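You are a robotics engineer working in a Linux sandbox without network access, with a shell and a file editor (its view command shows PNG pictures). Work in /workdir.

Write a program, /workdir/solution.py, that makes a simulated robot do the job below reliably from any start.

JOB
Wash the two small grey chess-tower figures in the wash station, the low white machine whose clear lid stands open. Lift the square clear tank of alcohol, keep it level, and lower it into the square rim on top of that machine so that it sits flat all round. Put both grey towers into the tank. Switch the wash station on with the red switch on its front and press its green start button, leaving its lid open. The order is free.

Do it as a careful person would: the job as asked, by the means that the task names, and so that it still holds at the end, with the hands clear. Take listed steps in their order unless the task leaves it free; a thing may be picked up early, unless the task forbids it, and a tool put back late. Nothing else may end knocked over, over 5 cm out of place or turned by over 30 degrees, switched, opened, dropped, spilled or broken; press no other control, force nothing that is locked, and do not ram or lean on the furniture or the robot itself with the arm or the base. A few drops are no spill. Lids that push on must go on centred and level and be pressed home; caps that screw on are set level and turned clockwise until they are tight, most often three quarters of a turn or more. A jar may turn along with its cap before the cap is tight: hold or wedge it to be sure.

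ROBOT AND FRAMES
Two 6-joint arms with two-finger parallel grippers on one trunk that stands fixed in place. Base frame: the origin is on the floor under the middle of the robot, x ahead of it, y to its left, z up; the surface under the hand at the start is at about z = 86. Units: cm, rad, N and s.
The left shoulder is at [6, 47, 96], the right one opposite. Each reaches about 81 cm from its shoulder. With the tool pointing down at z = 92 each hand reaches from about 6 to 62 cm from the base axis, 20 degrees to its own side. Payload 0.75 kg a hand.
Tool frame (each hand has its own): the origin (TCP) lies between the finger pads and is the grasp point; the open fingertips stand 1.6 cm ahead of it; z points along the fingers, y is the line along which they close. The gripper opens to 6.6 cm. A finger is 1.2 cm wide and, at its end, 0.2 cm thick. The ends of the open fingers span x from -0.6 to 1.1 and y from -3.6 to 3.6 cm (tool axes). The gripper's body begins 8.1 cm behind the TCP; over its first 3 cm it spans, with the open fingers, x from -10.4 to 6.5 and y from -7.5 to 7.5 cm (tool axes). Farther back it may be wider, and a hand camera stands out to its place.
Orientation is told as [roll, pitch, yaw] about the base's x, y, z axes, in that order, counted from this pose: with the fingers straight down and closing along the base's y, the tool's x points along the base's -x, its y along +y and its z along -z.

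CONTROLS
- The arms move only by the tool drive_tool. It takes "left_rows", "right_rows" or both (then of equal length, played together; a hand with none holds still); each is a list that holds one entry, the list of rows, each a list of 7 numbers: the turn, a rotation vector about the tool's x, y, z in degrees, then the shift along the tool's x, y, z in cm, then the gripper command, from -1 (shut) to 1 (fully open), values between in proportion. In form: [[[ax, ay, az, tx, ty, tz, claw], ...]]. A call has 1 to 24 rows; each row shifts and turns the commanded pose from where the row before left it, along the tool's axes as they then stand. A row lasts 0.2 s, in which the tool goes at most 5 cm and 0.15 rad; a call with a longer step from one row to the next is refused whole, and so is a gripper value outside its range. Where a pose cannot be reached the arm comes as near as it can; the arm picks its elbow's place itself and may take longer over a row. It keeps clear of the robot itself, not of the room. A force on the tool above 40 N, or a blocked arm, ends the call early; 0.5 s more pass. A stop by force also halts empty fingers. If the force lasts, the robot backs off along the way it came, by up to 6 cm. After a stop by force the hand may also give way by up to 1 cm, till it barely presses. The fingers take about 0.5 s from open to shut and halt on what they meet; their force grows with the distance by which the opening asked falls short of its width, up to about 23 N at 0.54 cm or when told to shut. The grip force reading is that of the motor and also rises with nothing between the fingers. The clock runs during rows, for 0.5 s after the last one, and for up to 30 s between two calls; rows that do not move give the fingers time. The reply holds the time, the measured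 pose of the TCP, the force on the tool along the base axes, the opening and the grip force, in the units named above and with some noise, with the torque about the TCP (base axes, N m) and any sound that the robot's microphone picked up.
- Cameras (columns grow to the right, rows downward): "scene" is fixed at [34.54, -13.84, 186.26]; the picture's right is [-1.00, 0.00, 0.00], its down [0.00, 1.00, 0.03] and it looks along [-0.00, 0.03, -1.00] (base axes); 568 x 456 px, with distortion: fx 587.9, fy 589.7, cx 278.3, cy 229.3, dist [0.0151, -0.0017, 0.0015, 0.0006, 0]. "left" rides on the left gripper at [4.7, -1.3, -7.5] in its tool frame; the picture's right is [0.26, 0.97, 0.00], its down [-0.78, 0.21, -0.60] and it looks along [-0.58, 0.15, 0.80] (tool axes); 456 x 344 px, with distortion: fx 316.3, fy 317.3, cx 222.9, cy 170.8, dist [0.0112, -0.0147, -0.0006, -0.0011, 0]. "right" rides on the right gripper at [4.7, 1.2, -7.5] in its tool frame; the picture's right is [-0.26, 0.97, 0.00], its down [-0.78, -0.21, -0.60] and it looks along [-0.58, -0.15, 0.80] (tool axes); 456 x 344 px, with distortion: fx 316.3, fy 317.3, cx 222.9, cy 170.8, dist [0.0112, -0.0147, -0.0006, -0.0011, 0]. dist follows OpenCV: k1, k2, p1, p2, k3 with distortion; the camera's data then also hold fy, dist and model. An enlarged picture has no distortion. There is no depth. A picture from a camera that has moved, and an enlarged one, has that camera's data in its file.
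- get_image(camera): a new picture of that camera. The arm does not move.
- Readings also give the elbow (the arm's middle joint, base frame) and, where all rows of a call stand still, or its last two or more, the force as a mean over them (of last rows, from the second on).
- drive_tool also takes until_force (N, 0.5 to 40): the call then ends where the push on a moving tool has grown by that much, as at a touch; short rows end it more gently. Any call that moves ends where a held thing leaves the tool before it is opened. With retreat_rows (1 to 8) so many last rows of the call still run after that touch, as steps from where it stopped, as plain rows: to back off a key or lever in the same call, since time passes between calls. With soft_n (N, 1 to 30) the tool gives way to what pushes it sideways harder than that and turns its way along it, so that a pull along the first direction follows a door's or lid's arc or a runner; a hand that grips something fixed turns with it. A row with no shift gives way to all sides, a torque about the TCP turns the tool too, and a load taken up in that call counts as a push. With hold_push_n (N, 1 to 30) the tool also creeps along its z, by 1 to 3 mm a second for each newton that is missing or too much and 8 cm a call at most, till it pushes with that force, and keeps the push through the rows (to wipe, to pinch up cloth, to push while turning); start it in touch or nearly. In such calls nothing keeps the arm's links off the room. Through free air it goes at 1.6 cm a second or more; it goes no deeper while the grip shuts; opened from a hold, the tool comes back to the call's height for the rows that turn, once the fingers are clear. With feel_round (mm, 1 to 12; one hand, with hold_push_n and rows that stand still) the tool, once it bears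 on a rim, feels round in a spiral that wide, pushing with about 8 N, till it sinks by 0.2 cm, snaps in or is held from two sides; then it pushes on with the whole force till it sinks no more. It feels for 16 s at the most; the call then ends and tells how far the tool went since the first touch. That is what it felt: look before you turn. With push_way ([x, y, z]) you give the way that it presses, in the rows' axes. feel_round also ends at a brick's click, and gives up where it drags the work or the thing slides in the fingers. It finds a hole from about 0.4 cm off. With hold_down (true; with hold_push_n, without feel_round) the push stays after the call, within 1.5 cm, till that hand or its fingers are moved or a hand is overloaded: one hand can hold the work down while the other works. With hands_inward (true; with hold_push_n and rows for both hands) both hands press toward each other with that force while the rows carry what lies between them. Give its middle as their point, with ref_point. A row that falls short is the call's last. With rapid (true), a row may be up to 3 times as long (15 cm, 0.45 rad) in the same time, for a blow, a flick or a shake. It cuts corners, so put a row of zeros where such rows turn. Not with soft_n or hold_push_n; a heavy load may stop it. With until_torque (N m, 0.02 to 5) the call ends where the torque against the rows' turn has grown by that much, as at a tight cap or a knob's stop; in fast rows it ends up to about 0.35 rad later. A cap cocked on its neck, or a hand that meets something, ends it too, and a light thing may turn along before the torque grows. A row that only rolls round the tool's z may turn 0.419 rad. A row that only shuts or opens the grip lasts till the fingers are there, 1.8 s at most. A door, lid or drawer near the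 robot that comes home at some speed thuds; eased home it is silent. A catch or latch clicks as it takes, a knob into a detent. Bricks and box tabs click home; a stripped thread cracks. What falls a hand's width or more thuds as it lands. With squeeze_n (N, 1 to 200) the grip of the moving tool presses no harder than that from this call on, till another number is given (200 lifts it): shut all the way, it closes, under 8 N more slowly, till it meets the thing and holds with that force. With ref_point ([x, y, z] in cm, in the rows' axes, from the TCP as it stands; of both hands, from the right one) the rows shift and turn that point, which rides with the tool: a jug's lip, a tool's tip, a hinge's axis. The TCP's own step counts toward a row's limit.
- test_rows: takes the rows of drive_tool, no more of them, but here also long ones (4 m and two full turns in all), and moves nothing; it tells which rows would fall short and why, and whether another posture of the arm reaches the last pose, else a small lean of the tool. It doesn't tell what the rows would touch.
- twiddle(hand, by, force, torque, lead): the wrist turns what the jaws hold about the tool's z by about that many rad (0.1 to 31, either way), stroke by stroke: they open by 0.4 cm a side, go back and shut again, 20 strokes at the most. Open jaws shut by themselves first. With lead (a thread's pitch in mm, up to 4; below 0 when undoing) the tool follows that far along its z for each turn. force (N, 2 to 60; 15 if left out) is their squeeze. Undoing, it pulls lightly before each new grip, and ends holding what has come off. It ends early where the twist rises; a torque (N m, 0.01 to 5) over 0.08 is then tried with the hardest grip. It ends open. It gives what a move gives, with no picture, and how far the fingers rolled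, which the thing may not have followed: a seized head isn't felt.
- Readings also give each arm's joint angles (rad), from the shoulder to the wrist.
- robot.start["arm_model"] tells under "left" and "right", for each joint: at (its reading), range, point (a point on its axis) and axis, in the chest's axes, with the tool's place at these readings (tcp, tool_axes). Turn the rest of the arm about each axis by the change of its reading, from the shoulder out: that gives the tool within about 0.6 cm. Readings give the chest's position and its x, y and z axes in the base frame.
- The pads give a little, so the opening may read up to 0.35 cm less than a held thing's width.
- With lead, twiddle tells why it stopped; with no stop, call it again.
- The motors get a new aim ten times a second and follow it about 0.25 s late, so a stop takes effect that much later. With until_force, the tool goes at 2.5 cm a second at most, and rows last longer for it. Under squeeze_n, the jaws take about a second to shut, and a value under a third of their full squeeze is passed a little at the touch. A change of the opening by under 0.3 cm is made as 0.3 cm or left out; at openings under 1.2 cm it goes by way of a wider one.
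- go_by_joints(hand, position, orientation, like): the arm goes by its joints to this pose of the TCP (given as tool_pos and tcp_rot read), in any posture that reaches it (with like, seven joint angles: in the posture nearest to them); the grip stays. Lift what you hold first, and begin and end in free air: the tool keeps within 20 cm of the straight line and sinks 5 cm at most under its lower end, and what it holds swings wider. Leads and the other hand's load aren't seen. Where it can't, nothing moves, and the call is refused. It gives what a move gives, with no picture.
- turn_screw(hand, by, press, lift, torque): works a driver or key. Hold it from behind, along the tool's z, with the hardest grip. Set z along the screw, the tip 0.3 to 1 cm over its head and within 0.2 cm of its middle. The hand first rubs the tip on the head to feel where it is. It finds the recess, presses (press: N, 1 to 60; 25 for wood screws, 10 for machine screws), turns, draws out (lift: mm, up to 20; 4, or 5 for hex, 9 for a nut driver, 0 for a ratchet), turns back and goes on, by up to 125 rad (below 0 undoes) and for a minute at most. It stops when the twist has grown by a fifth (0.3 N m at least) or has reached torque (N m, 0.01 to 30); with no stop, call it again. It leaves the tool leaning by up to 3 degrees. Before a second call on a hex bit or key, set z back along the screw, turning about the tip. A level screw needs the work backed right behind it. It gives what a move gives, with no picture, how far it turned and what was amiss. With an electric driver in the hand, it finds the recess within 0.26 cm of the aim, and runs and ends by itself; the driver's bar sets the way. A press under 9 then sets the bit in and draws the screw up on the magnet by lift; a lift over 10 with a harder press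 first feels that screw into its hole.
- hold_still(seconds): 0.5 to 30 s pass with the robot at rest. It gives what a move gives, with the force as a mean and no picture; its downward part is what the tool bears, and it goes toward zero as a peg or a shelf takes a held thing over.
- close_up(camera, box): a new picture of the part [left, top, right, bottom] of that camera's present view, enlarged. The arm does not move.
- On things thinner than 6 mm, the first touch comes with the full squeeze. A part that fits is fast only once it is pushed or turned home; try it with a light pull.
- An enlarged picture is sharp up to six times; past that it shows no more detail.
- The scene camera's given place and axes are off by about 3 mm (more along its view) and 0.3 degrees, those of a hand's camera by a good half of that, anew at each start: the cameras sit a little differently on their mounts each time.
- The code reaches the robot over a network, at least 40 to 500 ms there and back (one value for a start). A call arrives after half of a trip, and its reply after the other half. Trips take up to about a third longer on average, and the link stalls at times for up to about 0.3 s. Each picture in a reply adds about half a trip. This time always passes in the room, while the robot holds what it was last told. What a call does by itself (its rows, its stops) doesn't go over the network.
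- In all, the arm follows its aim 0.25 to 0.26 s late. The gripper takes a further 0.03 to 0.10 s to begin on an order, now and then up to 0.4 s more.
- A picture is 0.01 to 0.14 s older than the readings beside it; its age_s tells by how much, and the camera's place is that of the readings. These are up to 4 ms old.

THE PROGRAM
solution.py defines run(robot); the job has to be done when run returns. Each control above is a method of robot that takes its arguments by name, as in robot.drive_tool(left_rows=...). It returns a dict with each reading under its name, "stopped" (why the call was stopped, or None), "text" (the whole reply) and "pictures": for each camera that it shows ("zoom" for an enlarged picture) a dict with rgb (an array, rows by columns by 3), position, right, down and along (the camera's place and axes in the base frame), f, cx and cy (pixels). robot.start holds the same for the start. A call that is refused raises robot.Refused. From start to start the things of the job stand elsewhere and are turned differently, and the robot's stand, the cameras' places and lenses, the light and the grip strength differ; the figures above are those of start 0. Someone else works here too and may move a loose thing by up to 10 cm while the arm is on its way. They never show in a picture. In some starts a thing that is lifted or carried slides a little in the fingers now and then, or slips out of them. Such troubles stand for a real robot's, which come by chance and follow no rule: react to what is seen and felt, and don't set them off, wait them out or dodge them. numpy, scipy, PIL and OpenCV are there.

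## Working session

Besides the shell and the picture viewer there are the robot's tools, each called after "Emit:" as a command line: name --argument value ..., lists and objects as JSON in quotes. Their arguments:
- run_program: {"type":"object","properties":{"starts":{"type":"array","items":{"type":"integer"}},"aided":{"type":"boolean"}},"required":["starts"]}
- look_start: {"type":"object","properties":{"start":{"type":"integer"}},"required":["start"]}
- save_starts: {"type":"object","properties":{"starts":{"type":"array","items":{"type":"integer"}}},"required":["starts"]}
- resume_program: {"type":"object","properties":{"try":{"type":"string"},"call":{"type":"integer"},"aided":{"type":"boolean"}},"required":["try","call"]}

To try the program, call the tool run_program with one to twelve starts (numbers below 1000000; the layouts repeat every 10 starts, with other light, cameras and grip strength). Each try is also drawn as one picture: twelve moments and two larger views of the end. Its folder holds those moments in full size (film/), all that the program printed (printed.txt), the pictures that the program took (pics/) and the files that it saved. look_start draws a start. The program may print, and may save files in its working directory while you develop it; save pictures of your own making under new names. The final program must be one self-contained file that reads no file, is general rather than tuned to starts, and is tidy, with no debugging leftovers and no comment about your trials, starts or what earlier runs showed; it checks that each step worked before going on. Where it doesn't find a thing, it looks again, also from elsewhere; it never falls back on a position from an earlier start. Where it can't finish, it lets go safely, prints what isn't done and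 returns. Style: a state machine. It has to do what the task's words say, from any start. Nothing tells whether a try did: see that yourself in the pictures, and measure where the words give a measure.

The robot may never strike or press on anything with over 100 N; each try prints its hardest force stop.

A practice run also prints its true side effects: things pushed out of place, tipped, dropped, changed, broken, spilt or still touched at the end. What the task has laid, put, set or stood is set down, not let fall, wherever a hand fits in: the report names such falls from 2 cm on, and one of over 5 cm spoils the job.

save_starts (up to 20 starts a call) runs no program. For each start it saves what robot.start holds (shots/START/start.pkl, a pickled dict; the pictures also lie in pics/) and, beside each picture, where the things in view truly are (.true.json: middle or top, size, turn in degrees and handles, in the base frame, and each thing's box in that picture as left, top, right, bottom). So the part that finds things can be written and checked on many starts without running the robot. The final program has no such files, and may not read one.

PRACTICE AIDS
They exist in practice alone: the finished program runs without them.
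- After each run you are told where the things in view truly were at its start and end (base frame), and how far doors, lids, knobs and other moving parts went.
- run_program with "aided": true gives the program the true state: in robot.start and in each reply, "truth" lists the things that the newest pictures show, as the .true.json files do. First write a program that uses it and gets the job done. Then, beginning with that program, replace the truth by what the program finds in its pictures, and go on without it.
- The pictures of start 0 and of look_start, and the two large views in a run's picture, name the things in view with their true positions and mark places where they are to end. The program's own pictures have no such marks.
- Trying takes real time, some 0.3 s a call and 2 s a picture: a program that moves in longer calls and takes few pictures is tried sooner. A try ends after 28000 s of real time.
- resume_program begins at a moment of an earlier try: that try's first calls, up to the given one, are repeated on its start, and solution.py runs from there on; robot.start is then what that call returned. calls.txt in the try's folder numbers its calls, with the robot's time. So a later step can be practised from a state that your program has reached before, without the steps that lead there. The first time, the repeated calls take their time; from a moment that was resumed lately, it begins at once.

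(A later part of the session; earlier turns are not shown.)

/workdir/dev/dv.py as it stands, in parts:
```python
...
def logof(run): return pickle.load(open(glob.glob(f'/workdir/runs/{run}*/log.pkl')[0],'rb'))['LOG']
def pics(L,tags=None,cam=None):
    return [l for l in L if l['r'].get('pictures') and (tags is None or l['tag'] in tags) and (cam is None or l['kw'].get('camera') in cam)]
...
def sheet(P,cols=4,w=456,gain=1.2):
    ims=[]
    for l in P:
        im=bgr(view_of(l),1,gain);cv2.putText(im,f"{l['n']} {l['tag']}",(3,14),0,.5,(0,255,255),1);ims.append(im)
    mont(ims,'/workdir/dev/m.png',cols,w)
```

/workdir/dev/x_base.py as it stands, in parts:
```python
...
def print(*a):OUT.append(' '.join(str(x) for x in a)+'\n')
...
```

```bash
cd /workdir/dev; cat x_log.py x_base.py e9.py dv.py mont.py
```

```text
import pickle
np.set_printoptions(precision=2, suppress=True, linewidth=200)
LOG = []
class Spy:
    def __init__(s, robot):
        s.robot = robot; s.start = robot.start; s.Refused = robot.Refused; s.tag = ''; s.last = robot.start; s.truth = {t['name']: t for t in robot.start.get('truth', [])}; s.known = {}; s.n = 0
    def __getattr__(s, name):
        def call(**kw):
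            r = getattr(s.robot, name)(**kw); s.n += 1
            if 'left_tool_pos' in r: s.last = {k: v for k, v in r.items() if k not in ('pictures', 'truth')}
            LOG.append(dict(tag=s.tag, call=name, kw=kw, r=r, last=s.last, n=s.n))
            ex = [l for l in r['text'].split('\n') if l and not l.startswith(('t:', 'left_', 'right_', 'chest', 'right joints', 'left joints', 'stops so far'))]
            if name == 'drive_tool' and (ex or r['stopped']): print('   !', s.n, s.tag, r['t'], r['stopped'], ex)
            if r.get('pictures'):
                for t in r.get('truth', []):
                    s.truth[t['name']] = t
                    now = (t.get('centre'), t.get('tilt'), t.get('yaw') if 'tank' in t['name'] else 0, t.get('now'))
                    if 'car' not in t['name'] and s.known.setdefault(t['name'], now) != now: print('   *', s.n, s.tag, t['name'], now); s.known[t['name']] = now
            return r
        return call
    def dump(s): pickle.dump(dict(LOG=LOG, start=s.start), open('log.pkl', 'wb'))
def state(a, tag=''):
    r = a.reply; e = a.reading.minus(a.aim)
    print(tag, a.side, 't', r['t'], 'at', a.pose.p, 'lag', e[:3], np.degrees(e[3:]), 'F', r[a.side + '_contact_force'], 'gap', a.gap, r[a.side + '_grip_force'], 'slack %.1f' % a.chain.slack(a.reading))
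def openmask(v,side):
    for poly in ([(0,165),(122,114),(145,145),(100,344),(0,344)],[(318,64),(456,70),(456,344),(450,344),(318,106)]):
        P=np.array(poly)
        if side=='left':P=np.stack([446-P[:,0],P[:,1]],1);P[P[:,0]==446,0]=456
        cv2.fillPoly(v.free,[np.int32(P)],0)
def box_of(v,P,m=10):
    u=v.project(P);return [int(x) for x in [*np.maximum(u.min(0)-m,0),*np.minimum(u.max(0)+m,v.size)]]
def look_pose(arm,eye,target,pixel):
    v=View(arm.robot.start['pictures'][arm.side]);T0=Pose(arm.robot.start[arm.side+'_tool_pos'],Rotation.from_euler('xyz',arm.robot.start[arm.side+'_tcp_rot']).as_matrix()@DOWN)
    d=T0.R.T@v.rays(np.array(pixel,float));e=T0.inv()(v.pose.p);w=unit(np.array(target)-eye)
    R=Rotation.align_vectors([w,unit(np.cross(Z,w))],[d,Y],weights=[np.inf,1])[0].as_matrix()
    return Pose(eye-R@e,R)
import sys,io
OUT=[]
def print(*a):OUT.append(' '.join(str(x) for x in a)+'\n')
def run(robot):
    robot=Spy(robot)
    try: work(robot)
    except Trouble as e: print('TROUBLE',e)
    finally: robot.dump();open('notes.txt','w').write(''.join(OUT));sys.stdout.write(''.join(l[:150].rstrip()+'\n' for l in OUT if l.startswith(('MOVED','TROUBLE','SLIP','   !'))))
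def work(robot):
    T=robot.truth;S=Pose([*T.get('wash station',{'centre':[51,-8]})['centre'][:2],92]);room=Room()
    room.things=dict(station=station_boxes(S),lid=[Box(S,(10.5,-10.5,0),(25,10.5,24))],printer=[Box(S,(-11,-62,-6),(11,-32,24)),Box(S,(-14.5,-46,7),(-10,-39,9))],uv=[Box(S,(-11.5,27,-6),(9.5,49,0.4)),Box(S,(-10.8,27.7,0),(9.1,48.5,14)),Box(S,(-14,34,4),(-10,42,6))],controls=[Box(S,(-12.4,-9,-4),(-10,9,-2))])
    L,R=Arm(robot,'left',room),Arm(robot,'right',room);sv=View(robot.start['pictures']['scene']) if 'scene' in robot.start['pictures'] else None
    names=['sticky tower figure','washed tower figure']
    def tag(t):robot.tag=t
    def pic(cam,box=None):
        r=robot.get_image(camera=cam) if box is None else robot.close_up(camera=cam,box=box)
        return View(list(r['pictures'].values())[0])
    def tank():
        k=T['wash tank'];return Pose(np.array(k['centre'])-[0,0,5],about(Z,wrapped(k['yaw'],90)))
    def foot(n): return np.array([*T[n]['centre'][:2],86.])
    def scene():
        pic('scene');room.things['tank']=tank_boxes(tank())
        for n in names:
            if n in T:room.things[n]=[Box(Pose(foot(n)),(-1.5,-1.5,0),(1.5,1.5,5.3))]
    def park(a):
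        s=1 if a.side=='left' else -1;a.travel(Pose([20,s*36,112],leaning(-s*35,10)))
    def calib(a):
        v=pic(a.side);hide_fingers(v,a.reading,a.gap);sp=np.r_[[.6]*3,np.radians([3]*3)]
        f=fit_station(v,S,sp,a.reading.p)
        e=(S@f.pose.inv()@a.reading).minus(a.reading);print('calib',a.side,'%.2f'%f.share,f.visible.sum(),e[:3],np.degrees(e[3:]))
        if f.share>.85 and f.visible.sum()>90 and f.doubt[:3].max()<.4:a.error=e
    def zoom(B):pic('scene',box_of(sv,B.corners(),0))
    def tankzoom():zoom(Box(tank(),(-10,-10,0),(10,10,10)))
    tag('park');park(R);park(L);scene();zoom(Box(S,(-12,-12,-6),(12,12,1)));tankzoom()
    for n in names:zoom(Box(Pose(foot(n)),(-5,-5,0),(5,5,5)))
    for a,s in((L,1),(R,-1)):
        tag('calib');a.travel(look_pose(a,S([-20,10*s,21]),S([-2,0,0]),(225,170)));calib(a);park(a)
    def choose(a,n,leans,banks):
        c=grid(np.arange(-180,180,10),leans,banks);P=Pose(foot(n)+4.5*Z,leaning(*c.T))
        m=np.minimum(comfort(a,P,5.4,[n]),comfort(a,P@HOVER,6.6,[n]))-abs(c[:,1]-5)*.02-abs(c[:,2])*.06;i=np.argmax(m);print('choose',a.side,n,c[i],m[i]);return c[i],m[i]
    def pick(a,n,c):
        if T[n]['tilt']>20:raise Trouble('lying')
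        tag('hover');G=Pose(foot(n)+4.5*Z,leaning(*c));a.opening=6.6;a.travel(G@HOVER);a.reach(G@HOVER);calib(a);pic('scene')
        if np.linalg.norm(G.p-foot(n)-4.5*Z)>1.5:print('MOVED',n,G.p,foot(n));return False
        G=Pose(foot(n)+4.5*Z,G.R);a.opening=5.4;tag('around');a.reach(G);state(a,'around');pic(a.side);room.things.pop(n)
        tag('shut');a.set_fingers(0);state(a,'shut');pic(a.side);a.held=a.pose.p[2]-86;a.load=a.pose.inv()(Box(Pose(foot(n)),(-1.3,-1.3,0),(1.3,1.3,5.3)).corners());a.rel=a.pose.inv()(T[n]['centre'])
        tag('lift');a.push(np.r_[0,0,6.,0,0,0]);state(a,'lift');return held(a,n)
    def held(a,n):
        pic(a.side);d=a.pose.inv()(T[n]['centre'])-a.rel;print('rel',d,T[n]['tilt'])
        if np.abs(d).max()>.45:print('SLIP',robot.tag,n,d,a.gap)
        if a.gap<1:a.load=np.zeros((0,3));a.set_fingers(6.6);pic(a.side);return False
        return True
    def put(a,n,P,up,wide):
        a.reach(P.shifted(up*Z));held(a,n);a.reach(P.shifted(.1*Z),step=.7);state(a,'put');held(a,n);a.set_fingers(wide);a.load=np.zeros((0,3));pic(a.side)
    for k,n in enumerate(sorted(names,key=lambda n:foot(n)[1])):
        for attempt in range(5):
            tag('survey');scene();c,m=choose(R,n,[0,10,18],[0])
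            if m<-1.5:
                c,m=choose(L,n,[-10,0,10,20,30,40,50],[-20,-10,0,10,20])
                if not pick(L,n,c):park(L);continue
                o=grid(np.arange(-100,1,20),[c[1]-8,c[1],c[1]+8],np.arange(-14,9,2));P=Pose(np.c_[o[:,2]*0+S.p[0]-16,o[:,2],o[:,2]*0+86+L.held],leaning(o[:,0],o[:,1],c[2]/2));ld,L.load=L.load,L.load[:0]
                m=comfort(L,P,5.4)+comfort(R,Pose(P.p,leaning(60,8)),6.6)-abs(o[:,1]-c[1])*.1;i=np.argmax(m);print('relay',o[i],m[i]);L.load=ld
                tag('relay');L.travel(P[i].shifted(4*Z));put(L,n,P[i],3,5.4);L.reach(P[i]@HOVER,1);pic('left');park(L);continue
            if not pick(R,n,c):park(R);continue
            tag('dunk')
            for again in range(2):
                K=tank();P=Pose(K([2.2-4.4*k,-.6,TANK_GRID+R.held]),K.R@leaning(0,min(c[1],10)));R.travel(P.shifted(9.5*Z));scene();tankzoom()
                if np.linalg.norm(tank().p-K.p)<1:break
                print('MOVED tank',K.p,tank().p)
            put(R,n,P,9,3.8);R.push(np.r_[0,0,9.,0,0,0]);R.set_fingers(6.6);pic('right');park(R);tag('dunked');scene();tankzoom();break
    O=look_pose(L,S([-25,24,20]),S([0,0,4]),(200,210));L.opening=6.6;L.travel(O);tag('empty');calib(L);v=view_of_last();v.pose=L.pose@L.reading.inv()@v.pose;lb=box_of(v,Box(S,(-8.5,-8.5,0),(8.5,8.5,14)).corners(),0);pic('left',lb)
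    g=Pose([0,6.35,6.5],leaning(0,23));W=Pose(R=about(Z,90))
    for attempt in range(4):
        scene();K=tank();G=K@g
        for n in names:room.things.pop(n,0)
        tag('tanklook');R.opening=6.6;R.travel(look_pose(R,K([-15,3,27]),K([0,3,6]),(225,110)));calib(R);scene()
        for n in names:room.things.pop(n,0)
        tag('tankhover');R.travel(G@Pose([0,0,-8]));R.reach(G@Pose([0,0,-8]));pic('right');scene()
        if np.linalg.norm(tank().p-K.p)>1:print('MOVED tank',K.p,tank().p);park(R);continue
        R.opening=2.8;R.reach(G);state(R,'around')
        tag('tankshut');R.set_fingers(0);state(R,'shut');pic('right');g0=R.gap;A=R.aim;K=tank();hold=Pose(R=about(X,-7.3))@R.pose.inv()@K
        tag('tanklift');R.push(np.r_[0,0,4,np.radians(-6.7),np.radians(-2),np.radians(-2)],.3,1);state(R,'lift');pic('right')
        R.reach(K.shifted(10.3*Z)@hold.inv(),.5,2,step=.7);state(R,'lift');pic('right');pic('left');d=R.pose.inv()(T['wash tank']['centre'])-hold(5*Z);print('rel',d,T['wash tank']['tilt'])
        if np.abs(d).max()<.8:break
        print('SLIP tank',d,g0,R.gap)
        if np.abs(d).max()<1.5:break
        R.reach(K.shifted(-d[2]*-1*Z)@hold.inv(),.5,2,step=.7);R.set_fingers(2.8);R.push(np.r_[R.pose.R@[0,0,-8],0,0,0]);park(R)
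    tag('tankcarry');d=S.p-K.p;A=R.aim;mid=(R.pose@hold).p
    R.drive([A.nudged(np.r_[d[0]*s,d[1]*s,0,0,0,(np.pi/2-np.radians(K.yaw))*s],mid) for s in np.linspace(0,1,33)[1:]]);state(R,'over')
    def look():pic('left',lb);zoom(Box(S,(-12,-12,0),(12,12,10)))
    look();pic('right')
    def retruth():
        k=T['wash tank'];K=R.pose@hold;K=Pose(K.p,about(Z,wrapped(k['yaw']-K.yaw,90))@K.R);d=np.array(k['centre'])-K(5*Z);K=K.shifted(d);print('  est tilt',K.tilt,np.degrees(rotvec_of(K.R@W.R.T)),'true',k['tilt'],'shift',d)
        if np.abs(d).max()>.7:print('SLIP tank over',d,R.gap)
        return R.pose.inv()@K
    hold=retruth();tag('level');R.reach(S.shifted(2.4*Z)@W@hold.inv(),step=.5,degrees=1);state(R,'level');look();hold=retruth()
    tag('ready');R.reach(S.nudged(np.r_[-.3,-.3,2.1,np.radians([-2.5,2.5,0])])@W@hold.inv(),step=.5,degrees=1);state(R,'ready');look()
    tag('dip');R.push(np.r_[0,0,-1.,0,0,0],.2);look();R.push(np.r_[0,0,-1.,0,0,0],.2);state(R,'dip');look()
    tag('push');R.push(np.r_[.6,.6,0,0,0,0],.15);state(R,'push');look()
    E=S@W@(Pose(R=about(X,7.3))@hold).inv();E=Pose([*R.aim.p[:2],E.p[2]-R.error[2]],turn(-R.error[3:])@E.R);tag('down');R.push(E.minus(R.aim),.25,1);state(R,'down');look()
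    R.set_fingers(2.8);R.push(np.r_[R.pose.R@[0,0,-8],0,0,0]);room.things['tank']=tank_boxes(S);R.opening=6.6;park(R);tag('clear');look();park(L)
    fb=Box(S,(-14,-11,-6),(-9,11,0))
    tag('switch');P=Pose(S([-12.7,10.6,-2.1]),leaning(0,40));R.travel(P@Pose([1,-2,-7]));R.reach(P@Pose([1,-2,-7]));calib(R);R.reach(P@Pose([0,0,-4]));pic('right');R.set_fingers(0);R.reach(P);state(R,'switch');pic('right')
    for i in range(6):
        R.push(np.r_[0,-.7,0,0,0,0],.3);state(R,'slide');pic('right')
        if T['wash station power switch']['now']>1.35:break
    R.reach(P);R.reach(P@Pose([0,0,-6]),1);R.set_fingers(6.6);pic('right');zoom(fb)
    tag('button');P=Pose(S([-14.1,-7.9,-2.05]),leaning(0,40));R.reach(P@Pose([1,0,-6]));calib(R);R.reach(P@Pose([0,0,-3]));pic('right');R.set_fingers(0);R.reach(P);state(R,'button');pic('right')
    for i in range(6):
        R.push(np.r_[.6,0,0,0,0,0],.3);state(R,'press');pic('right')
        if T['wash station start button']['now']>.27:break
    R.reach(P);R.reach(P@Pose([3,0,-8]),1);R.set_fingers(6.6);tag('end');pic('right');zoom(fb);R.travel(Pose(S([-18,0,2]),leaning(0,40)));pic('right');park(R);look();look()
def view_of_last():return View(list(LOG[-1]['r']['pictures'].values())[0])
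import sys,pickle,json,glob,time
sys.path.insert(0,'/workdir/dev')
from mont import mont
def load(*parts):
    for p in parts: exec(compile(open(f'/workdir/dev/p_{p}.py').read(),p,'exec'),globals())
load('head','geom','edge','station','arm')
np.set_printoptions(precision=2,suppress=True,linewidth=200)
R0=np.diag([-1.,1.,-1.])
def tool_of(r,side): return Pose(r[side+'_tool_pos'],Rotation.from_euler('xyz',r[side+'_tcp_rot']).as_matrix()@R0)
def show(view,fits,s=1.5,txt=''):
    im=cv2.resize(np.uint8(view.rgb[:,:,::-1]*np.where(view.free,1,.6)[...,None]),None,fx=s,fy=s,interpolation=cv2.INTER_CUBIC)
    for f in fits:
        px=view.project(f.pose(f.edges.points))
        for u,h,v in zip(px,f.hit,f.visible):
            if v:cv2.circle(im,tuple(np.int32(((u+.5)*s-.5)*16)),16,(0,200,0) if h else (0,0,255),-1,cv2.LINE_AA,4)
    cv2.putText(im,txt,(3,im.shape[0]-6),0,.5,(0,255,255),1)
    return im
def openmask(v,side):
    for poly in ([(0,165),(122,114),(145,145),(100,344),(0,344)],[(318,64),(456,70),(456,344),(450,344),(318,106)]):
        P=np.array(poly)
        if side=='left':P=np.stack([446-P[:,0],P[:,1]],1);P[P[:,0]==446,0]=456
        cv2.fillPoly(v.free,[np.int32(P)],0)
ST={0:(51,-8),1:(51,-8),2:(51,-8),4:(51,-8),7:(51,-8),3:(46,-3),5:(46,-8),8:(46,-8),6:(56,-13),9:(51,-13)}
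TW={0:[(32.7,16),(37.3,6.9)],1:[(34.6,5.7),(48.7,15.4)],2:[(35.9,-6.7),(37,14.6)],3:[(30.2,4.6),(41.9,11.9)],4:[(31.9,-3.3),(51.8,8.5)],5:[(32.1,10.8),(50.3,10.4)],6:[(42.4,5.2),(56.3,3.9)],7:[(32,-4.5),(36,14.8)],8:[(28.2,15),(56.3,11.5)],9:[(44.7,10.4),(51.5,2.5)]}
def shot(i): return pickle.load(open(f'/workdir/shots/{i}/start.pkl','rb'))
def bgr(v,s=1,gain=1): return cv2.resize(np.uint8(np.clip(v.rgb[:,:,::-1]*gain,0,255)),None,fx=s,fy=s,interpolation=cv2.INTER_CUBIC)
def line(im,v,a,b,s=1,col=(0,255,0)):
    u=v.project(np.linspace(a,b,8));cv2.polylines(im,[np.int32(((u+.5)*s-.5)*16)],False,col,1,cv2.LINE_AA,4)
def dot(im,v,p,s=1,col=(0,255,0),r=1.2):
    for u in v.project(np.reshape(p,(-1,3))):cv2.circle(im,tuple(np.int32(((u+.5)*s-.5)*16).tolist()),int(r*16),col,-1,cv2.LINE_AA,4)
def wire(im,v,box,s=1,col=(0,255,0)):
    c=box.corners()
    for i in range(8):
        for k in(1,2,4):
            if not i&k:line(im,v,c[i],c[i|k],s,col)
def logof(run): return pickle.load(open(glob.glob(f'/workdir/runs/{run}*/log.pkl')[0],'rb'))['LOG']
def pics(L,tags=None,cam=None):
    return [l for l in L if l['r'].get('pictures') and (tags is None or l['tag'] in tags) and (cam is None or l['kw'].get('camera') in cam)]
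def view_of(l): return View(list(l['r']['pictures'].values())[0])
def sheet(P,cols=4,w=456,gain=1.2):
    ims=[]
    for l in P:
        im=bgr(view_of(l),1,gain);cv2.putText(im,f"{l['n']} {l['tag']}",(3,14),0,.5,(0,255,255),1);ims.append(im)
    mont(ims,'/workdir/dev/m.png',cols,w)
import sys,cv2,numpy as np
def mont(files,out,cols=3,w=None):
    ims=[cv2.imread(f) if isinstance(f,str) else f for f in files]
    if w: ims=[cv2.resize(i,(w,int(i.shape[0]*w/i.shape[1])),interpolation=cv2.INTER_AREA if w<i.shape[1] else cv2.INTER_CUBIC) for i in ims]
    H=max(i.shape[0] for i in ims);W=max(i.shape[1] for i in ims)
    rows=(len(ims)+cols-1)//cols
    m=np.zeros((rows*H,cols*W,3),np.uint8)
    for k,i in enumerate(ims):
        i=i.copy()
        if isinstance(files[k],str): cv2.putText(i,files[k].split('/')[-1][:-4],(3,14),0,0.45,(0,255,255),1)
        m[k//cols*H:k//cols*H+i.shape[0],k%cols*W:k%cols*W+i.shape[1]]=i
    cv2.imwrite(out,m)
if __name__=='__main__':
    mont(sys.argv[3:],'/workdir/dev/m.png',int(sys.argv[1]),int(sys.argv[2]) or None)
```

```bash
cd /workdir/dev; cat ../runs/011_start9/notes.txt | cut -c1-210; ls ../runs/011_start9 ../runs/011_start9/film
```

```text
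calib left 0.99 176 [ 0.06 -0.05  0.08] [-0.9   0.26  1.32]
calib right 1.00 168 [-0.05  0.03  0.59] [5.58 3.54 1.08]
choose right washed tower figure [50. 18.  0.] -127.84856799683591
choose left washed tower figure [-50.  30.  20.] -3.1220485706765135
calib left 0.93 43 [-0.02 -0.08  0.08] [-1.   -0.38  1.92]
around left t 30.7 at [51.63  2.46 90.47] lag [-0.09  0.32 -0.54] [1.02 0.33 0.06] F [-12.5, 14.2, 0.7] gap 5.41 0.1 slack 6.2
shut left t 32.1 at [51.73  2.39 90.58] lag [ 0.01  0.25 -0.43] [ 0.85  0.02 -0.06] F [-6.1, 6.2, 2.0] gap 2.37 32.9 slack 6.2
   * 24 shut washed tower figure ([51.8, 2.7, 89.0], 14, 0, None)
lift left t 34.0 at [51.86  2.24 94.18] lag [ 0.14  0.1  -2.83] [2.3  1.34 0.18] F [-3.7, 4.9, -7.9] gap 2.37 32.7 slack 4.5
   * 26 lift washed tower figure ([51.9, 2.6, 92.6], 14, 0, None)
rel [0.01 0.01 0.01] 14
relay [-80.  30.   2.] -1.3370669650614324
   * 29 relay washed tower figure ([35.1, 2.1, 92.0], 5, 0, None)
rel [-0.11  0.09 -0.06] 5
put left t 41.2 at [34.8   2.1  90.47] lag [ 0.    0.41 -0.32] [ 0.92 -0.1  -0.03] F [-9.7, 13.0, -0.6] gap 2.37 33.0 slack 15.8
   * 33 relay washed tower figure ([34.8, 2.3, 88.9], 5, 0, None)
rel [-0.03  0.07 -0.  ] 5
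   * 35 relay washed tower figure ([34.9, 2.5, 88.6], 0, 0, None)
choose right washed tower figure [60. 18.  0.] -0.2606506469140782
calib right 0.57 7 [-0.01 -0.07 -0.02] [ 0.66  0.13 -0.22]
around right t 57.3 at [34.79  2.52 90.38] lag [-0.11 -0.22  0.04] [-0.69  0.05 -0.16] F [-9.9, -19.5, -0.1] gap 5.41 0.0 slack 6.8
shut right t 58.8 at [34.8   2.67 90.38] lag [-0.1  -0.07  0.04] [-0.4   0.21 -0.09] F [-6.7, -10.8, 0.7] gap 2.27 33.0 slack 6.7
   * 47 shut washed tower figure ([35.1, 2.4, 88.7], 0, 0, None)
lift right t 60.6 at [34.8   2.68 94.07] lag [-0.1  -0.06 -2.27] [-2.18  1.01 -0.02] F [-1.5, -2.3, -9.4] gap 2.27 32.8 slack 5.0
   * 49 lift washed tower figure ([35.0, 2.4, 92.4], 2, 0, None)
rel [ 0.    0.09 -0.01] 2
   * 52 dunk washed tower figure ([49.2, -34.6, 100.7], 4, 0, None)
   * 55 dunk washed tower figure ([49.1, -34.9, 99.6], 4, 0, None)
rel [-0.14  0.23  0.7 ] 4
SLIP dunk washed tower figure [-0.14  0.23  0.7 ] 2.27
put right t 73.4 at [ 49.53 -34.43  93.52] lag [1.16 0.54 2.05] [ 1.4  -3.48  0.02] F [17.3, 5.6, 21.4] gap 2.27 32.5 slack 16.4
   * 59 dunk washed tower figure ([49.6, -34.8, 91.2], 1, 0, None)
rel [-0.22  0.02  0.72] 1
SLIP dunk washed tower figure [-0.22  0.02  0.72] 2.27
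   * 61 dunk washed tower figure ([49.6, -34.8, 91.2], 0, 0, None)
choose right sticky tower figure [60. 18.  0.] -135.7831690266081
choose left sticky tower figure [ 60.  50. -20.] -6.175065635757429
calib left 0.00 0 [0. 0. 0.] [0. 0. 0.]
around left t 93.0 at [44.67 10.37 90.48] lag [ 0.03  0.18 -1.9 ] [2.25 0.97 0.37] F [10.7, -20.9, -4.5] gap 5.36 0.1 slack 5.6
shut left t 94.5 at [44.68 10.35 90.74] lag [ 0.04  0.16 -1.64] [1.73 0.6  0.14] F [9.9, -18.8, -2.0] gap 2.32 33.0 slack 5.7
   * 77 shut sticky tower figure ([44.9, 10.1, 89.1], 16, 0, None)
lift left t 96.4 at [44.68 10.39 95.9 ] lag [ 0.04  0.2  -2.48] [ 2.58  1.18 -0.03] F [-0.8, 1.8, -8.0] gap 2.32 32.6 slack 4.7
   * 79 lift sticky tower figure ([44.9, 10.2, 94.3], 15, 0, None)
rel [-0.06 -0.01  0.  ] 15
relay [ 0. 50.  2.] -1.6212022195879667
   * 82 relay sticky tower figure ([34.7, 1.8, 91.9], 6, 0, None)
rel [ 0.16 -0.07 -0.13] 6
put left t 103.3 at [34.96  2.13 90.59] lag [ 0.22  0.41 -0.48] [ 1.22 -0.1   0.2 ] F [-4.3, 14.9, 1.1] gap 2.32 32.8 slack 15.3
   * 86 relay sticky tower figure ([34.7, 2.1, 89.0], 6, 0, None)
rel [ 0.04 -0.06 -0.16] 6
   * 88 relay sticky tower figure ([34.6, 1.8, 88.6], 0, 0, None)
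choose right sticky tower figure [60. 18.  0.] -0.26086808563754144
calib right 0.62 8 [-0.02 -0.06 -0.03] [-0.04  0.18  0.1 ]
around right t 122.5 at [34.63  1.91 90.38] lag [-0.04 -0.16  0.03] [-0.5   0.23  0.15] F [-9.2, -19.0, -0.3] gap 5.38 0.0 slack 7.3
shut right t 124.0 at [34.78  2.1  90.41] lag [0.11 0.03 0.06] [-0.01 -0.18  0.12] F [0.7, 1.2, 4.6] gap 2.42 33.0 slack 7.3
   * 104 shut sticky tower figure ([35.0, 1.8, 88.7], 1, 0, None)
lift right t 125.8 at [34.61  1.89 94.08] lag [-0.06 -0.18 -2.27] [-2.12  0.75  0.07] F [-1.5, -1.6, -8.5] gap 2.42 32.9 slack 5.8
   * 106 lift sticky tower figure ([34.7, 1.5, 92.4], 2, 0, None)
rel [ 0.07  0.08 -0.04] 2
   * 108 dunk sticky tower figure ([44.9, -34.2, 100.4], 4, 0, None)
   * 111 dunk sticky tower figure ([44.5, -34.7, 99.5], 4, 0, None)
rel [-0.11  0.34  0.66] 4
SLIP dunk sticky tower figure [-0.11  0.34  0.66] 2.42
put right t 136.9 at [ 45.14 -34.69  93.54] lag [ 0.97 -0.13  1.63] [ 1.08 -2.44 -0.5 ] F [3.5, -1.4, 18.1] gap 2.42 32.8 slack 20.2
   * 115 dunk sticky tower figure ([45.0, -34.9, 91.3], 2, 0, None)
rel [-0.11  0.11  0.6 ] 2
SLIP dunk sticky tower figure [-0.11  0.11  0.6 ] 2.42
   * 117 dunk sticky tower figure ([45.0, -34.9, 91.2], 0, 0, None)
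   * 120 dunk wash tank ([46.7, -34.2, 91.0], 0, 179.0, None)
   * 120 dunk sticky tower figure ([44.7, -35.0, 91.2], 0, 0, None)
   * 120 dunk washed tower figure ([49.3, -35.0, 91.2], 0, 0, None)
calib left 1.00 162 [-0.04 -0.02  0.03] [-1.19  0.43  1.49]
calib right 0.00 1 [0. 0. 0.] [0. 0. 0.]
around right t 158.7 at [ 46.85 -27.92  92.35] lag [-0.03 -0.02  0.22] [ 0.48 -0.23 -0.19] F [1.4, 0.5, 4.8] gap 2.8 0.2 slack 20.0
shut right t 160.1 at [ 46.8  -27.63  92.36] lag [-0.08  0.27  0.23] [ 0.28 -0.23  0.51] F [-5.5, -3.5, 1.9] gap 0.3 33.4 slack 19.9
   * 139 tankshut wash tank ([46.5, -34.9, 91.0], 0, 178.0, None)
   * 139 tankshut sticky tower figure ([44.4, -35.7, 91.2], 0, 0, None)
   * 139 tankshut washed tower figure ([49.1, -35.6, 91.2], 0, 0, None)
lift right t 163.5 at [ 46.26 -27.99  94.35] lag [-0.62 -0.09 -1.78] [ 0.71  2.23 -1.03] F [-9.3, -7.9, -15.5] gap 0.38 32.9 slack 18.3
   * 141 tanklift wash tank ([45.4, -35.3, 93.1], 2, 175.0, None)
   * 141 tanklift sticky tower figure ([43.4, -36.0, 93.3], 2, 0, None)
   * 141 tanklift washed tower figure ([48.1, -36.1, 93.3], 2, 0, None)
lift right t 167.8 at [ 47.02 -27.64 102.99] lag [-0.1   0.29 -3.02] [-0.74  3.35 -1.15] F [9.2, 7.9, -13.6] gap 0.38 33.0 slack 14.0
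   * 144 tanklift wash tank ([46.4, -34.8, 101.6], 2, 177.0, None)
   * 144 tanklift sticky tower figure ([44.4, -35.5, 101.9], 2, 0, None)
   * 144 tanklift washed tower figure ([49.1, -35.5, 101.9], 2, 0, None)
rel [ 0.29  0.1  -0.08] 2
over right t 175.5 at [ 43.86 -13.22 104.28] lag [-0.31 -0.44 -1.73] [-1.35  2.08 -1.04] F [-19.2, -10.6, -18.3] gap 0.38 32.7 slack 11.7
   * 148 tankcarry wash tank ([50.8, -13.7, 104.5], 12, -91.0, None)
   * 148 tankcarry sticky tower figure ([51.5, -15.8, 104.3], 12, 0, None)
   * 148 tankcarry washed tower figure ([51.5, -11.2, 105.3], 12, 0, None)
   * 149 tankcarry sticky tower figure ([51.6, -15.8, 104.3], 12, 0, None)
   * 149 tankcarry washed tower figure ([51.5, -11.1, 105.3], 12, 0, None)
   * 150 tankcarry wash tank ([50.8, -13.6, 104.5], 12, -91.0, None)
   * 150 tankcarry sticky tower figure ([51.6, -15.7, 104.3], 12, 0, None)
  est tilt 11.466286698524328 [11.43  0.96 -0.89] true 12 shift [-0.32 -0.53  1.69]
SLIP tank over [-0.32 -0.53  1.69] 0.38
level right t 179.8 at [ 44.19 -12.8   99.  ] lag [-0.25 -0.37 -1.6 ] [-1.33  2.01 -0.64] F [-17.9, -15.2, -16.5] gap 0.38 33.0 slack 11.1
   * 153 level wash tank ([50.9, -13.1, 98.8], 1, -90.0, None)
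   * 153 level sticky tower figure ([51.7, -15.2, 99.1], 1, 0, None)
   * 153 level washed tower figure ([51.6, -10.5, 99.0], 1, 0, None)
  est tilt 0.5678347813693478 [-0.55  0.14 -0.  ] true 1 shift [-0.23 -0.09 -0.58]
ready right t 181.3 at [ 44.15 -12.81  99.54] lag [-0.32 -0.41 -1.62] [-1.01  1.57 -0.58] F [-18.9, -14.6, -17.5] gap 0.38 33.1 slack 10.0
   * 156 ready wash tank ([50.8, -13.0, 99.1], 2, -90.0, None)
   * 156 ready sticky tower figure ([51.7, -15.1, 99.4], 2, 0, None)
   * 156 ready washed tower figure ([51.4, -10.4, 99.3], 2, 0, None)
   * 159 dip wash tank ([51.1, -12.9, 98.7], 2, -90.0, None)
   * 159 dip sticky tower figure ([51.9, -15.0, 99.0], 2, 0, None)
   * 159 dip washed tower figure ([51.7, -10.3, 98.9], 2, 0, None)
dip right t 184.9 at [ 44.37 -12.69  98.22] lag [-0.1  -0.29 -0.94] [-0.71  1.19 -0.69] F [2.4, 1.6, -2.8] gap 0.38 33.1 slack 10.5
   * 162 dip wash tank ([51.1, -13.0, 97.8], 2, -90.0, None)
   * 162 dip sticky tower figure ([51.9, -15.1, 98.1], 2, 0, None)
   * 162 dip washed tower figure ([51.7, -10.4, 98.0], 2, 0, None)
push right t 186.9 at [ 44.58 -12.4   97.75] lag [-0.49 -0.6  -1.41] [-1.13  1.79 -0.4 ] F [-24.6, -20.1, -12.5] gap 0.38 33.0 slack 10.1
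   * 165 push wash tank ([51.3, -12.7, 97.3], 2, -90.0, None)
   * 165 push sticky tower figure ([52.1, -14.8, 97.6], 2, 0, None)
   * 165 push washed tower figure ([51.9, -10.1, 97.5], 2, 0, None)
down right t 189.2 at [ 44.63 -12.61  97.11] lag [-0.44 -0.81 -0.08] [-1.53  0.6  -0.48] F [-30.7, -25.1, -1.6] gap 0.29 33.1 slack 9.2
   * 168 down wash tank ([51.2, -12.8, 97.0], 0, -90.0, None)
   * 168 down sticky tower figure ([52.0, -14.9, 97.2], 0, 0, None)
   * 168 down washed tower figure ([51.8, -10.2, 97.2], 0, 0, None)
calib right 0.67 139 [-0.11 -1.22 -0.88] [-2.76  5.06 -2.79]
switch right t 214.1 at [38.65 -2.54 89.58] lag [ 0.35 -0.24 -0.34] [-0.23 -0.18 -0.27] F [1.5, 1.8, 1.7] gap 0.0 23.6 slack 10.0
   * 186 switch wash station power switch ([39.4, -5.6, 89.1], None, 0, 1.02)
slide right t 215.3 at [38.55 -2.77 89.23] lag [ 0.25  0.23 -0.69] [-0.42 -0.37  0.39] F [8.5, 20.8, -0.4] gap 0.0 23.7 slack 10.4
   * 188 switch wash station power switch ([39.4, -5.9, 89.1], None, 0, 1.28)
slide right t 216.6 at [38.31 -2.92 89.24] lag [ 0.01  0.78 -0.68] [-0.39 -0.6   1.88] F [11.7, 30.4, -1.3] gap 0.0 22.9 slack 11.0
   * 190 switch wash station power switch ([39.4, -6.0, 89.1], None, 0, 1.4)
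calib right 0.43 104 [-0.52 -1.94 -1.24] [-1.24 -0.67  0.32]
button right t 235.4 at [ 36.76 -20.91  90.  ] lag [-0.02 -0.18  0.24] [-0.16 -0.35 -0.01] F [-8.4, -8.7, 2.1] gap 0.0 23.9 slack 27.0
press right t 236.7 at [ 37.44 -21.01  89.87] lag [ 0.06 -0.28  0.11] [ 0.   -0.34 -0.32] F [-8.8, -9.3, 3.1] gap 0.0 23.3 slack 26.7
press right t 237.9 at [ 38.01 -20.96  89.9 ] lag [ 0.03 -0.23  0.14] [ 0.05 -0.4  -0.33] F [-8.1, -8.7, 2.8] gap 0.0 23.7 slack 26.4
press right t 239.2 at [ 38.66 -20.92  89.88] lag [ 0.08 -0.19  0.12] [ 0.   -0.34 -0.2 ] F [-8.1, -10.0, 3.0] gap 0.0 23.0 slack 26.0
press right t 240.4 at [ 39.05 -20.84  89.62] lag [-0.13 -0.11 -0.14] [-0.18 -0.07 -0.01] F [-14.2, -12.0, 2.1] gap 0.0 23.8 slack 25.7
   * 216 button wash station start button ([40.0, -20.9, 89.1], None, 0, 0.14)
   ! 217 button 241.7 None ['heard: click']
press right t 241.7 at [ 39.32 -20.7   89.56] lag [-0.46  0.03 -0.2 ] [-0.2   0.22  0.27] F [-18.8, -11.0, 2.1] gap 0.0 23.0 slack 25.5
   * 218 button wash tank ([51.3, -12.8, 97.0], 0, -89.0, None)
   * 218 button wash station tank seat (None, None, -89.0, None)
   * 218 button washed tower figure ([51.9, -10.2, 97.2], 0, 0, None)
   * 218 button wash station power switch ([39.5, -6.1, 89.1], None, 0, 1.4)
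   * 218 button wash station start button ([40.3, -21.0, 89.1], None, 0, 0.21)
   * 218 button wash station ([51.1, -13.0, 89.6], 0, 0, None)
   * 218 button wash station lid ([69.0, -12.8, 102.9], None, 0, 92.0)
   * 218 button wash station cord ([80.6, -18.7, 87.8], None, 0, None)
press right t 243.0 at [ 39.78 -20.87  89.44] lag [-0.6  -0.14 -0.32] [-0.22  0.45  0.1 ] F [-19.2, -11.1, 3.2] gap 0.0 23.8 slack 25.3
   * 220 button wash tank ([51.6, -12.8, 97.0], 0, -88.0, None)
   * 220 button wash station tank seat (None, None, -88.0, None)
   * 220 button washed tower figure ([52.2, -10.1, 97.2], 0, 0, None)
   * 220 button wash station power switch ([39.6, -6.4, 89.1], None, 0, 1.4)
   * 220 button wash station start button ([40.8, -21.2, 89.1], None, 0, 0.23)
   * 220 button wash station ([51.5, -13.0, 89.6], 0, 0, None)
   * 220 button wash station lid ([69.2, -12.5, 102.9], None, 0, 92.0)
   * 220 button wash station cord ([80.8, -18.5, 87.8], None, 0, None)
   * 225 end wash station start button ([40.6, -21.2, 89.1], None, 0, -0.0)
   * 225 end wash station lid ([69.3, -12.5, 102.9], None, 0, 92.0)
   * 231 end sticky tower figure ([52.5, -14.8, 97.2], 0, 0, None)
../runs/011_start9:
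calls.txt
film
film.png
log.pkl
notes.txt
pics
printed.txt
solution.py

../runs/011_start9/film:
00_0s.png
01_19s.png
02_39s.png
03_56s.png
04_73s.png
05_89s.png
06_113s.png
07_131s.png
08_149s.png
09_173s.png
10_217s.png
11_255s.png
```

```bash
cd /workdir/dev; python -c "
from dv import *
L=logof('011');P=pics(L,['switch','button','end']);print([(l['n'],l['tag'],l['kw']) for l in P]);sheet(P,5,380,1.1)"
```

```text
[(178, 'switch', {'camera': 'right'}), (181, 'switch', {'camera': 'right'}), (186, 'switch', {'camera': 'right'}), (188, 'switch', {'camera': 'right'}), (190, 'switch', {'camera': 'right'}), (197, 'switch', {'camera': 'right'}), (198, 'switch', {'camera': 'scene', 'box': [194, 200, 316, 286]}), (202, 'button', {'camera': 'right'}), (205, 'button', {'camera': 'right'}), (208, 'button', {'camera': 'right'}), (210, 'button', {'camera': 'right'}), (212, 'button', {'camera': 'right'}), (214, 'button', {'camera': 'right'}), (216, 'button', {'camera': 'right'}), (218, 'button', {'camera': 'right'}), (220, 'button', {'camera': 'right'}), (225, 'end', {'camera': 'right'}), (226, 'end', {'camera': 'scene', 'box': [194, 200, 316, 286]}), (228, 'end', {'camera': 'right'}), (230, 'end', {'camera': 'left', 'box': [55, 125, 290, 324]}), (231, 'end', {'camera': 'scene', 'box': [113, 197, 319, 405]}), (232, 'end', {'camera': 'left', 'box': [55, 125, 290, 324]}), (233, 'end', {'camera': 'scene', 'box': [113, 197, 319, 405]})]
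```

View /workdir/dev/m.png

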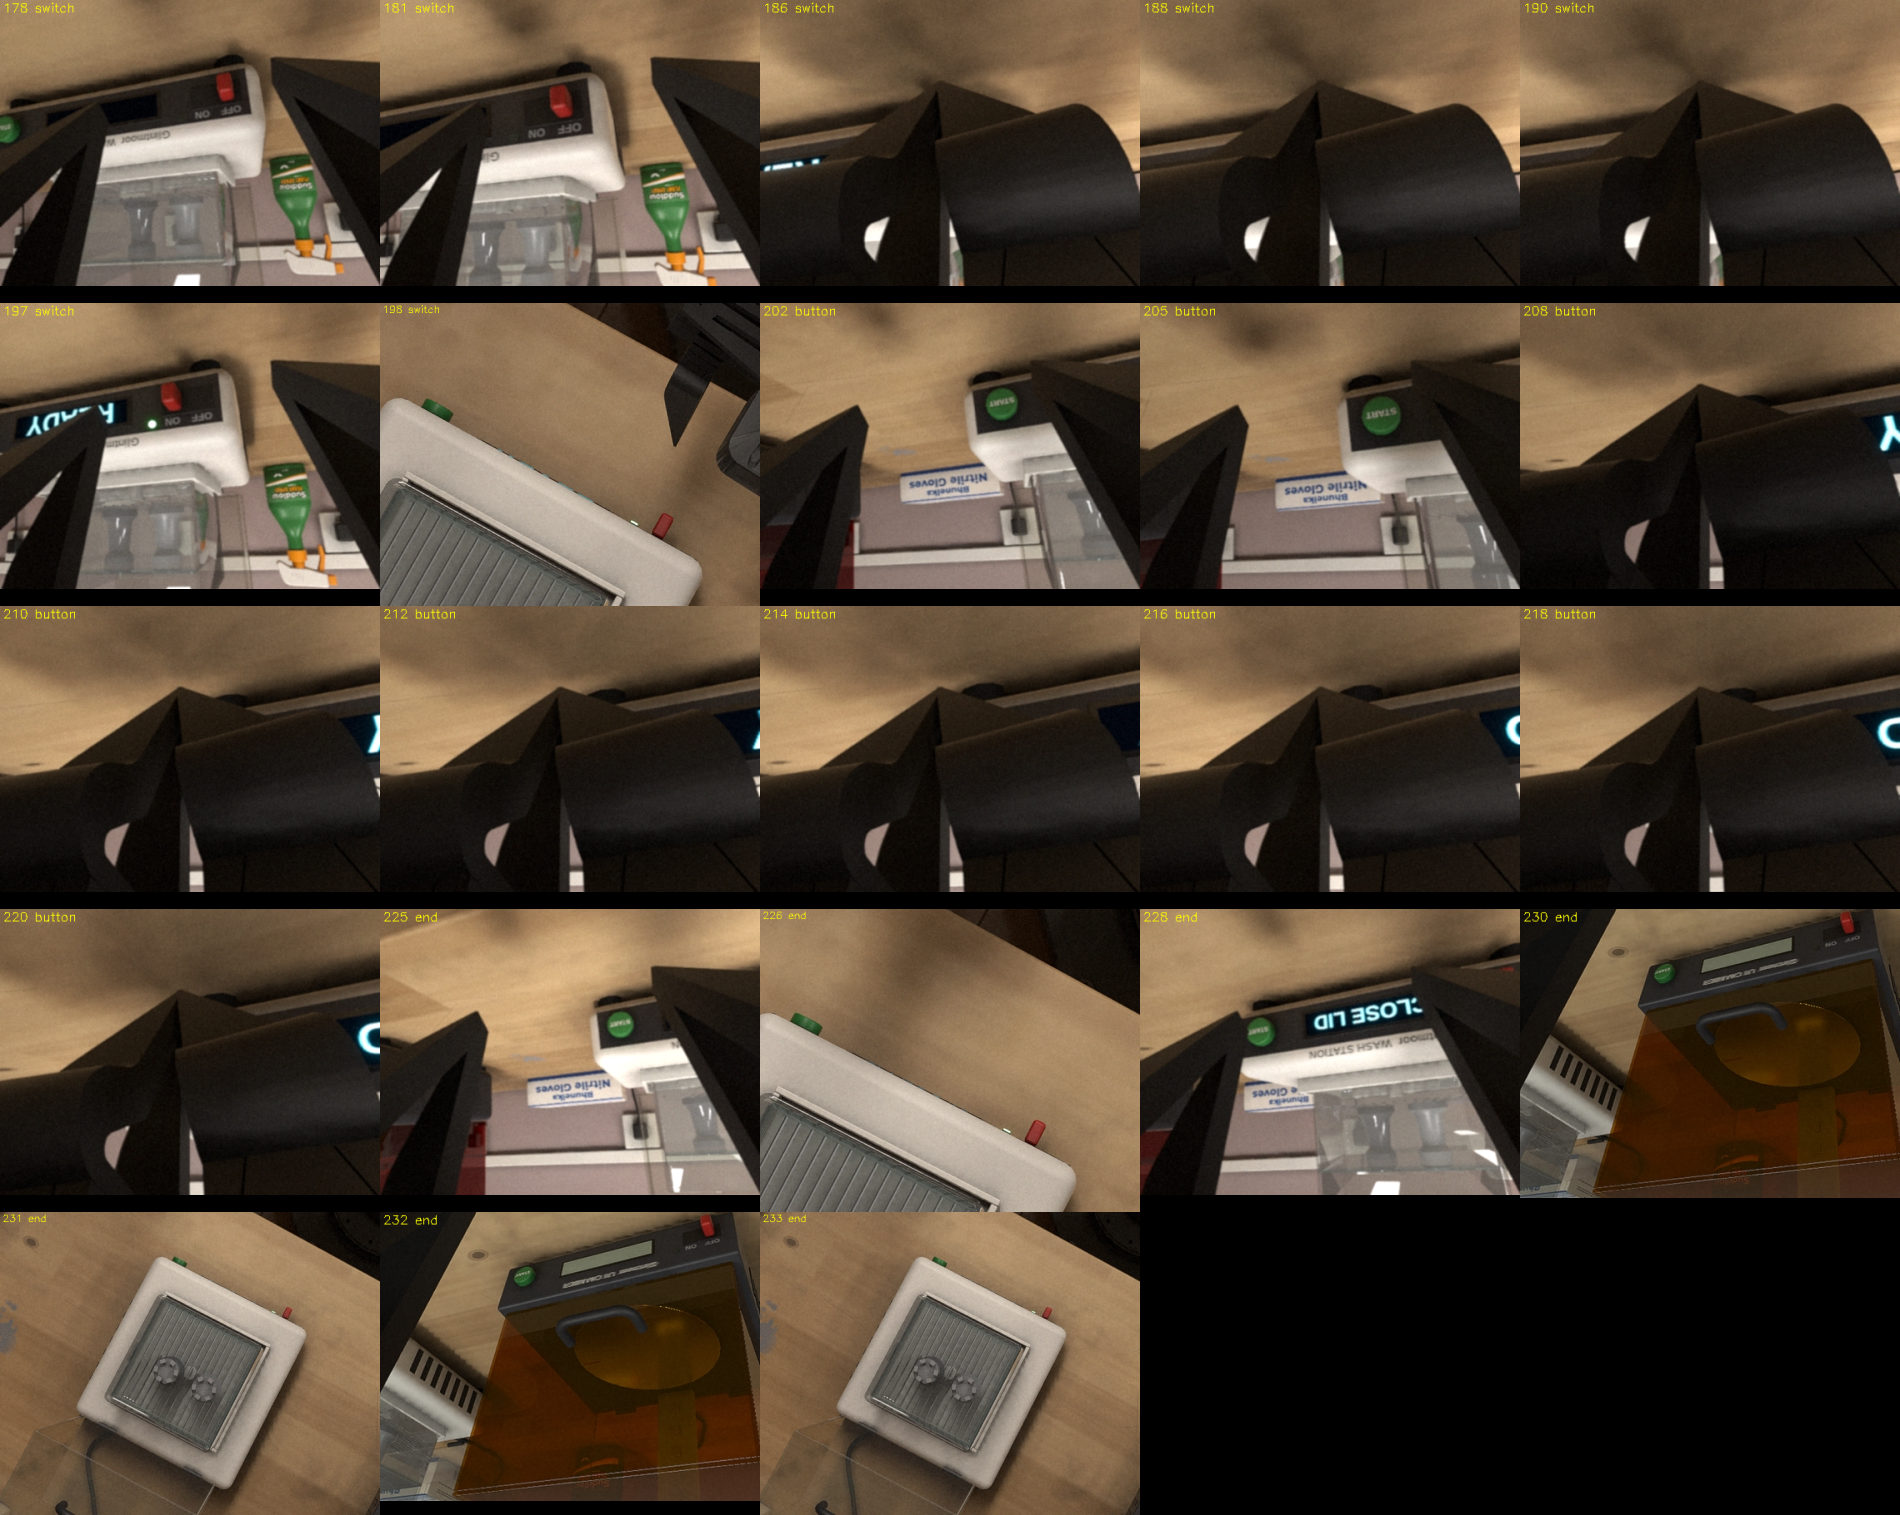

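```bash
cd /workdir/dev
python -c "
from dv import *
L=logof('011');P=pics(L,['empty','tankhover','tankshut','tanklift','tankcarry','level','ready','down','clear']);print([(l['n'],l['tag'],l['kw']) for l in P]);P=[l for l in P if l['kw']!={'camera':'scene'}];sheet(P,5,380,1.1)"
```

```text
[(125, 'empty', {'camera': 'left'}), (126, 'empty', {'camera': 'left', 'box': [55, 125, 290, 324]}), (127, 'empty', {'camera': 'scene'}), (133, 'tankhover', {'camera': 'right'}), (134, 'tankhover', {'camera': 'scene'}), (139, 'tankshut', {'camera': 'right'}), (141, 'tanklift', {'camera': 'right'}), (144, 'tanklift', {'camera': 'right'}), (145, 'tanklift', {'camera': 'left'}), (148, 'tankcarry', {'camera': 'left', 'box': [55, 125, 290, 324]}), (149, 'tankcarry', {'camera': 'scene', 'box': [113, 197, 319, 405]}), (150, 'tankcarry', {'camera': 'right'}), (153, 'level', {'camera': 'left', 'box': [55, 125, 290, 324]}), (154, 'level', {'camera': 'scene', 'box': [113, 197, 319, 405]}), (156, 'ready', {'camera': 'left', 'box': [55, 125, 290, 324]}), (157, 'ready', {'camera': 'scene', 'box': [113, 197, 319, 405]}), (168, 'down', {'camera': 'left', 'box': [55, 125, 290, 324]}), (169, 'down', {'camera': 'scene', 'box': [113, 197, 319, 405]}), (173, 'clear', {'camera': 'left', 'box': [55, 125, 290, 324]}), (174, 'clear', {'camera': 'scene', 'box': [113, 197, 319, 405]})]
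```

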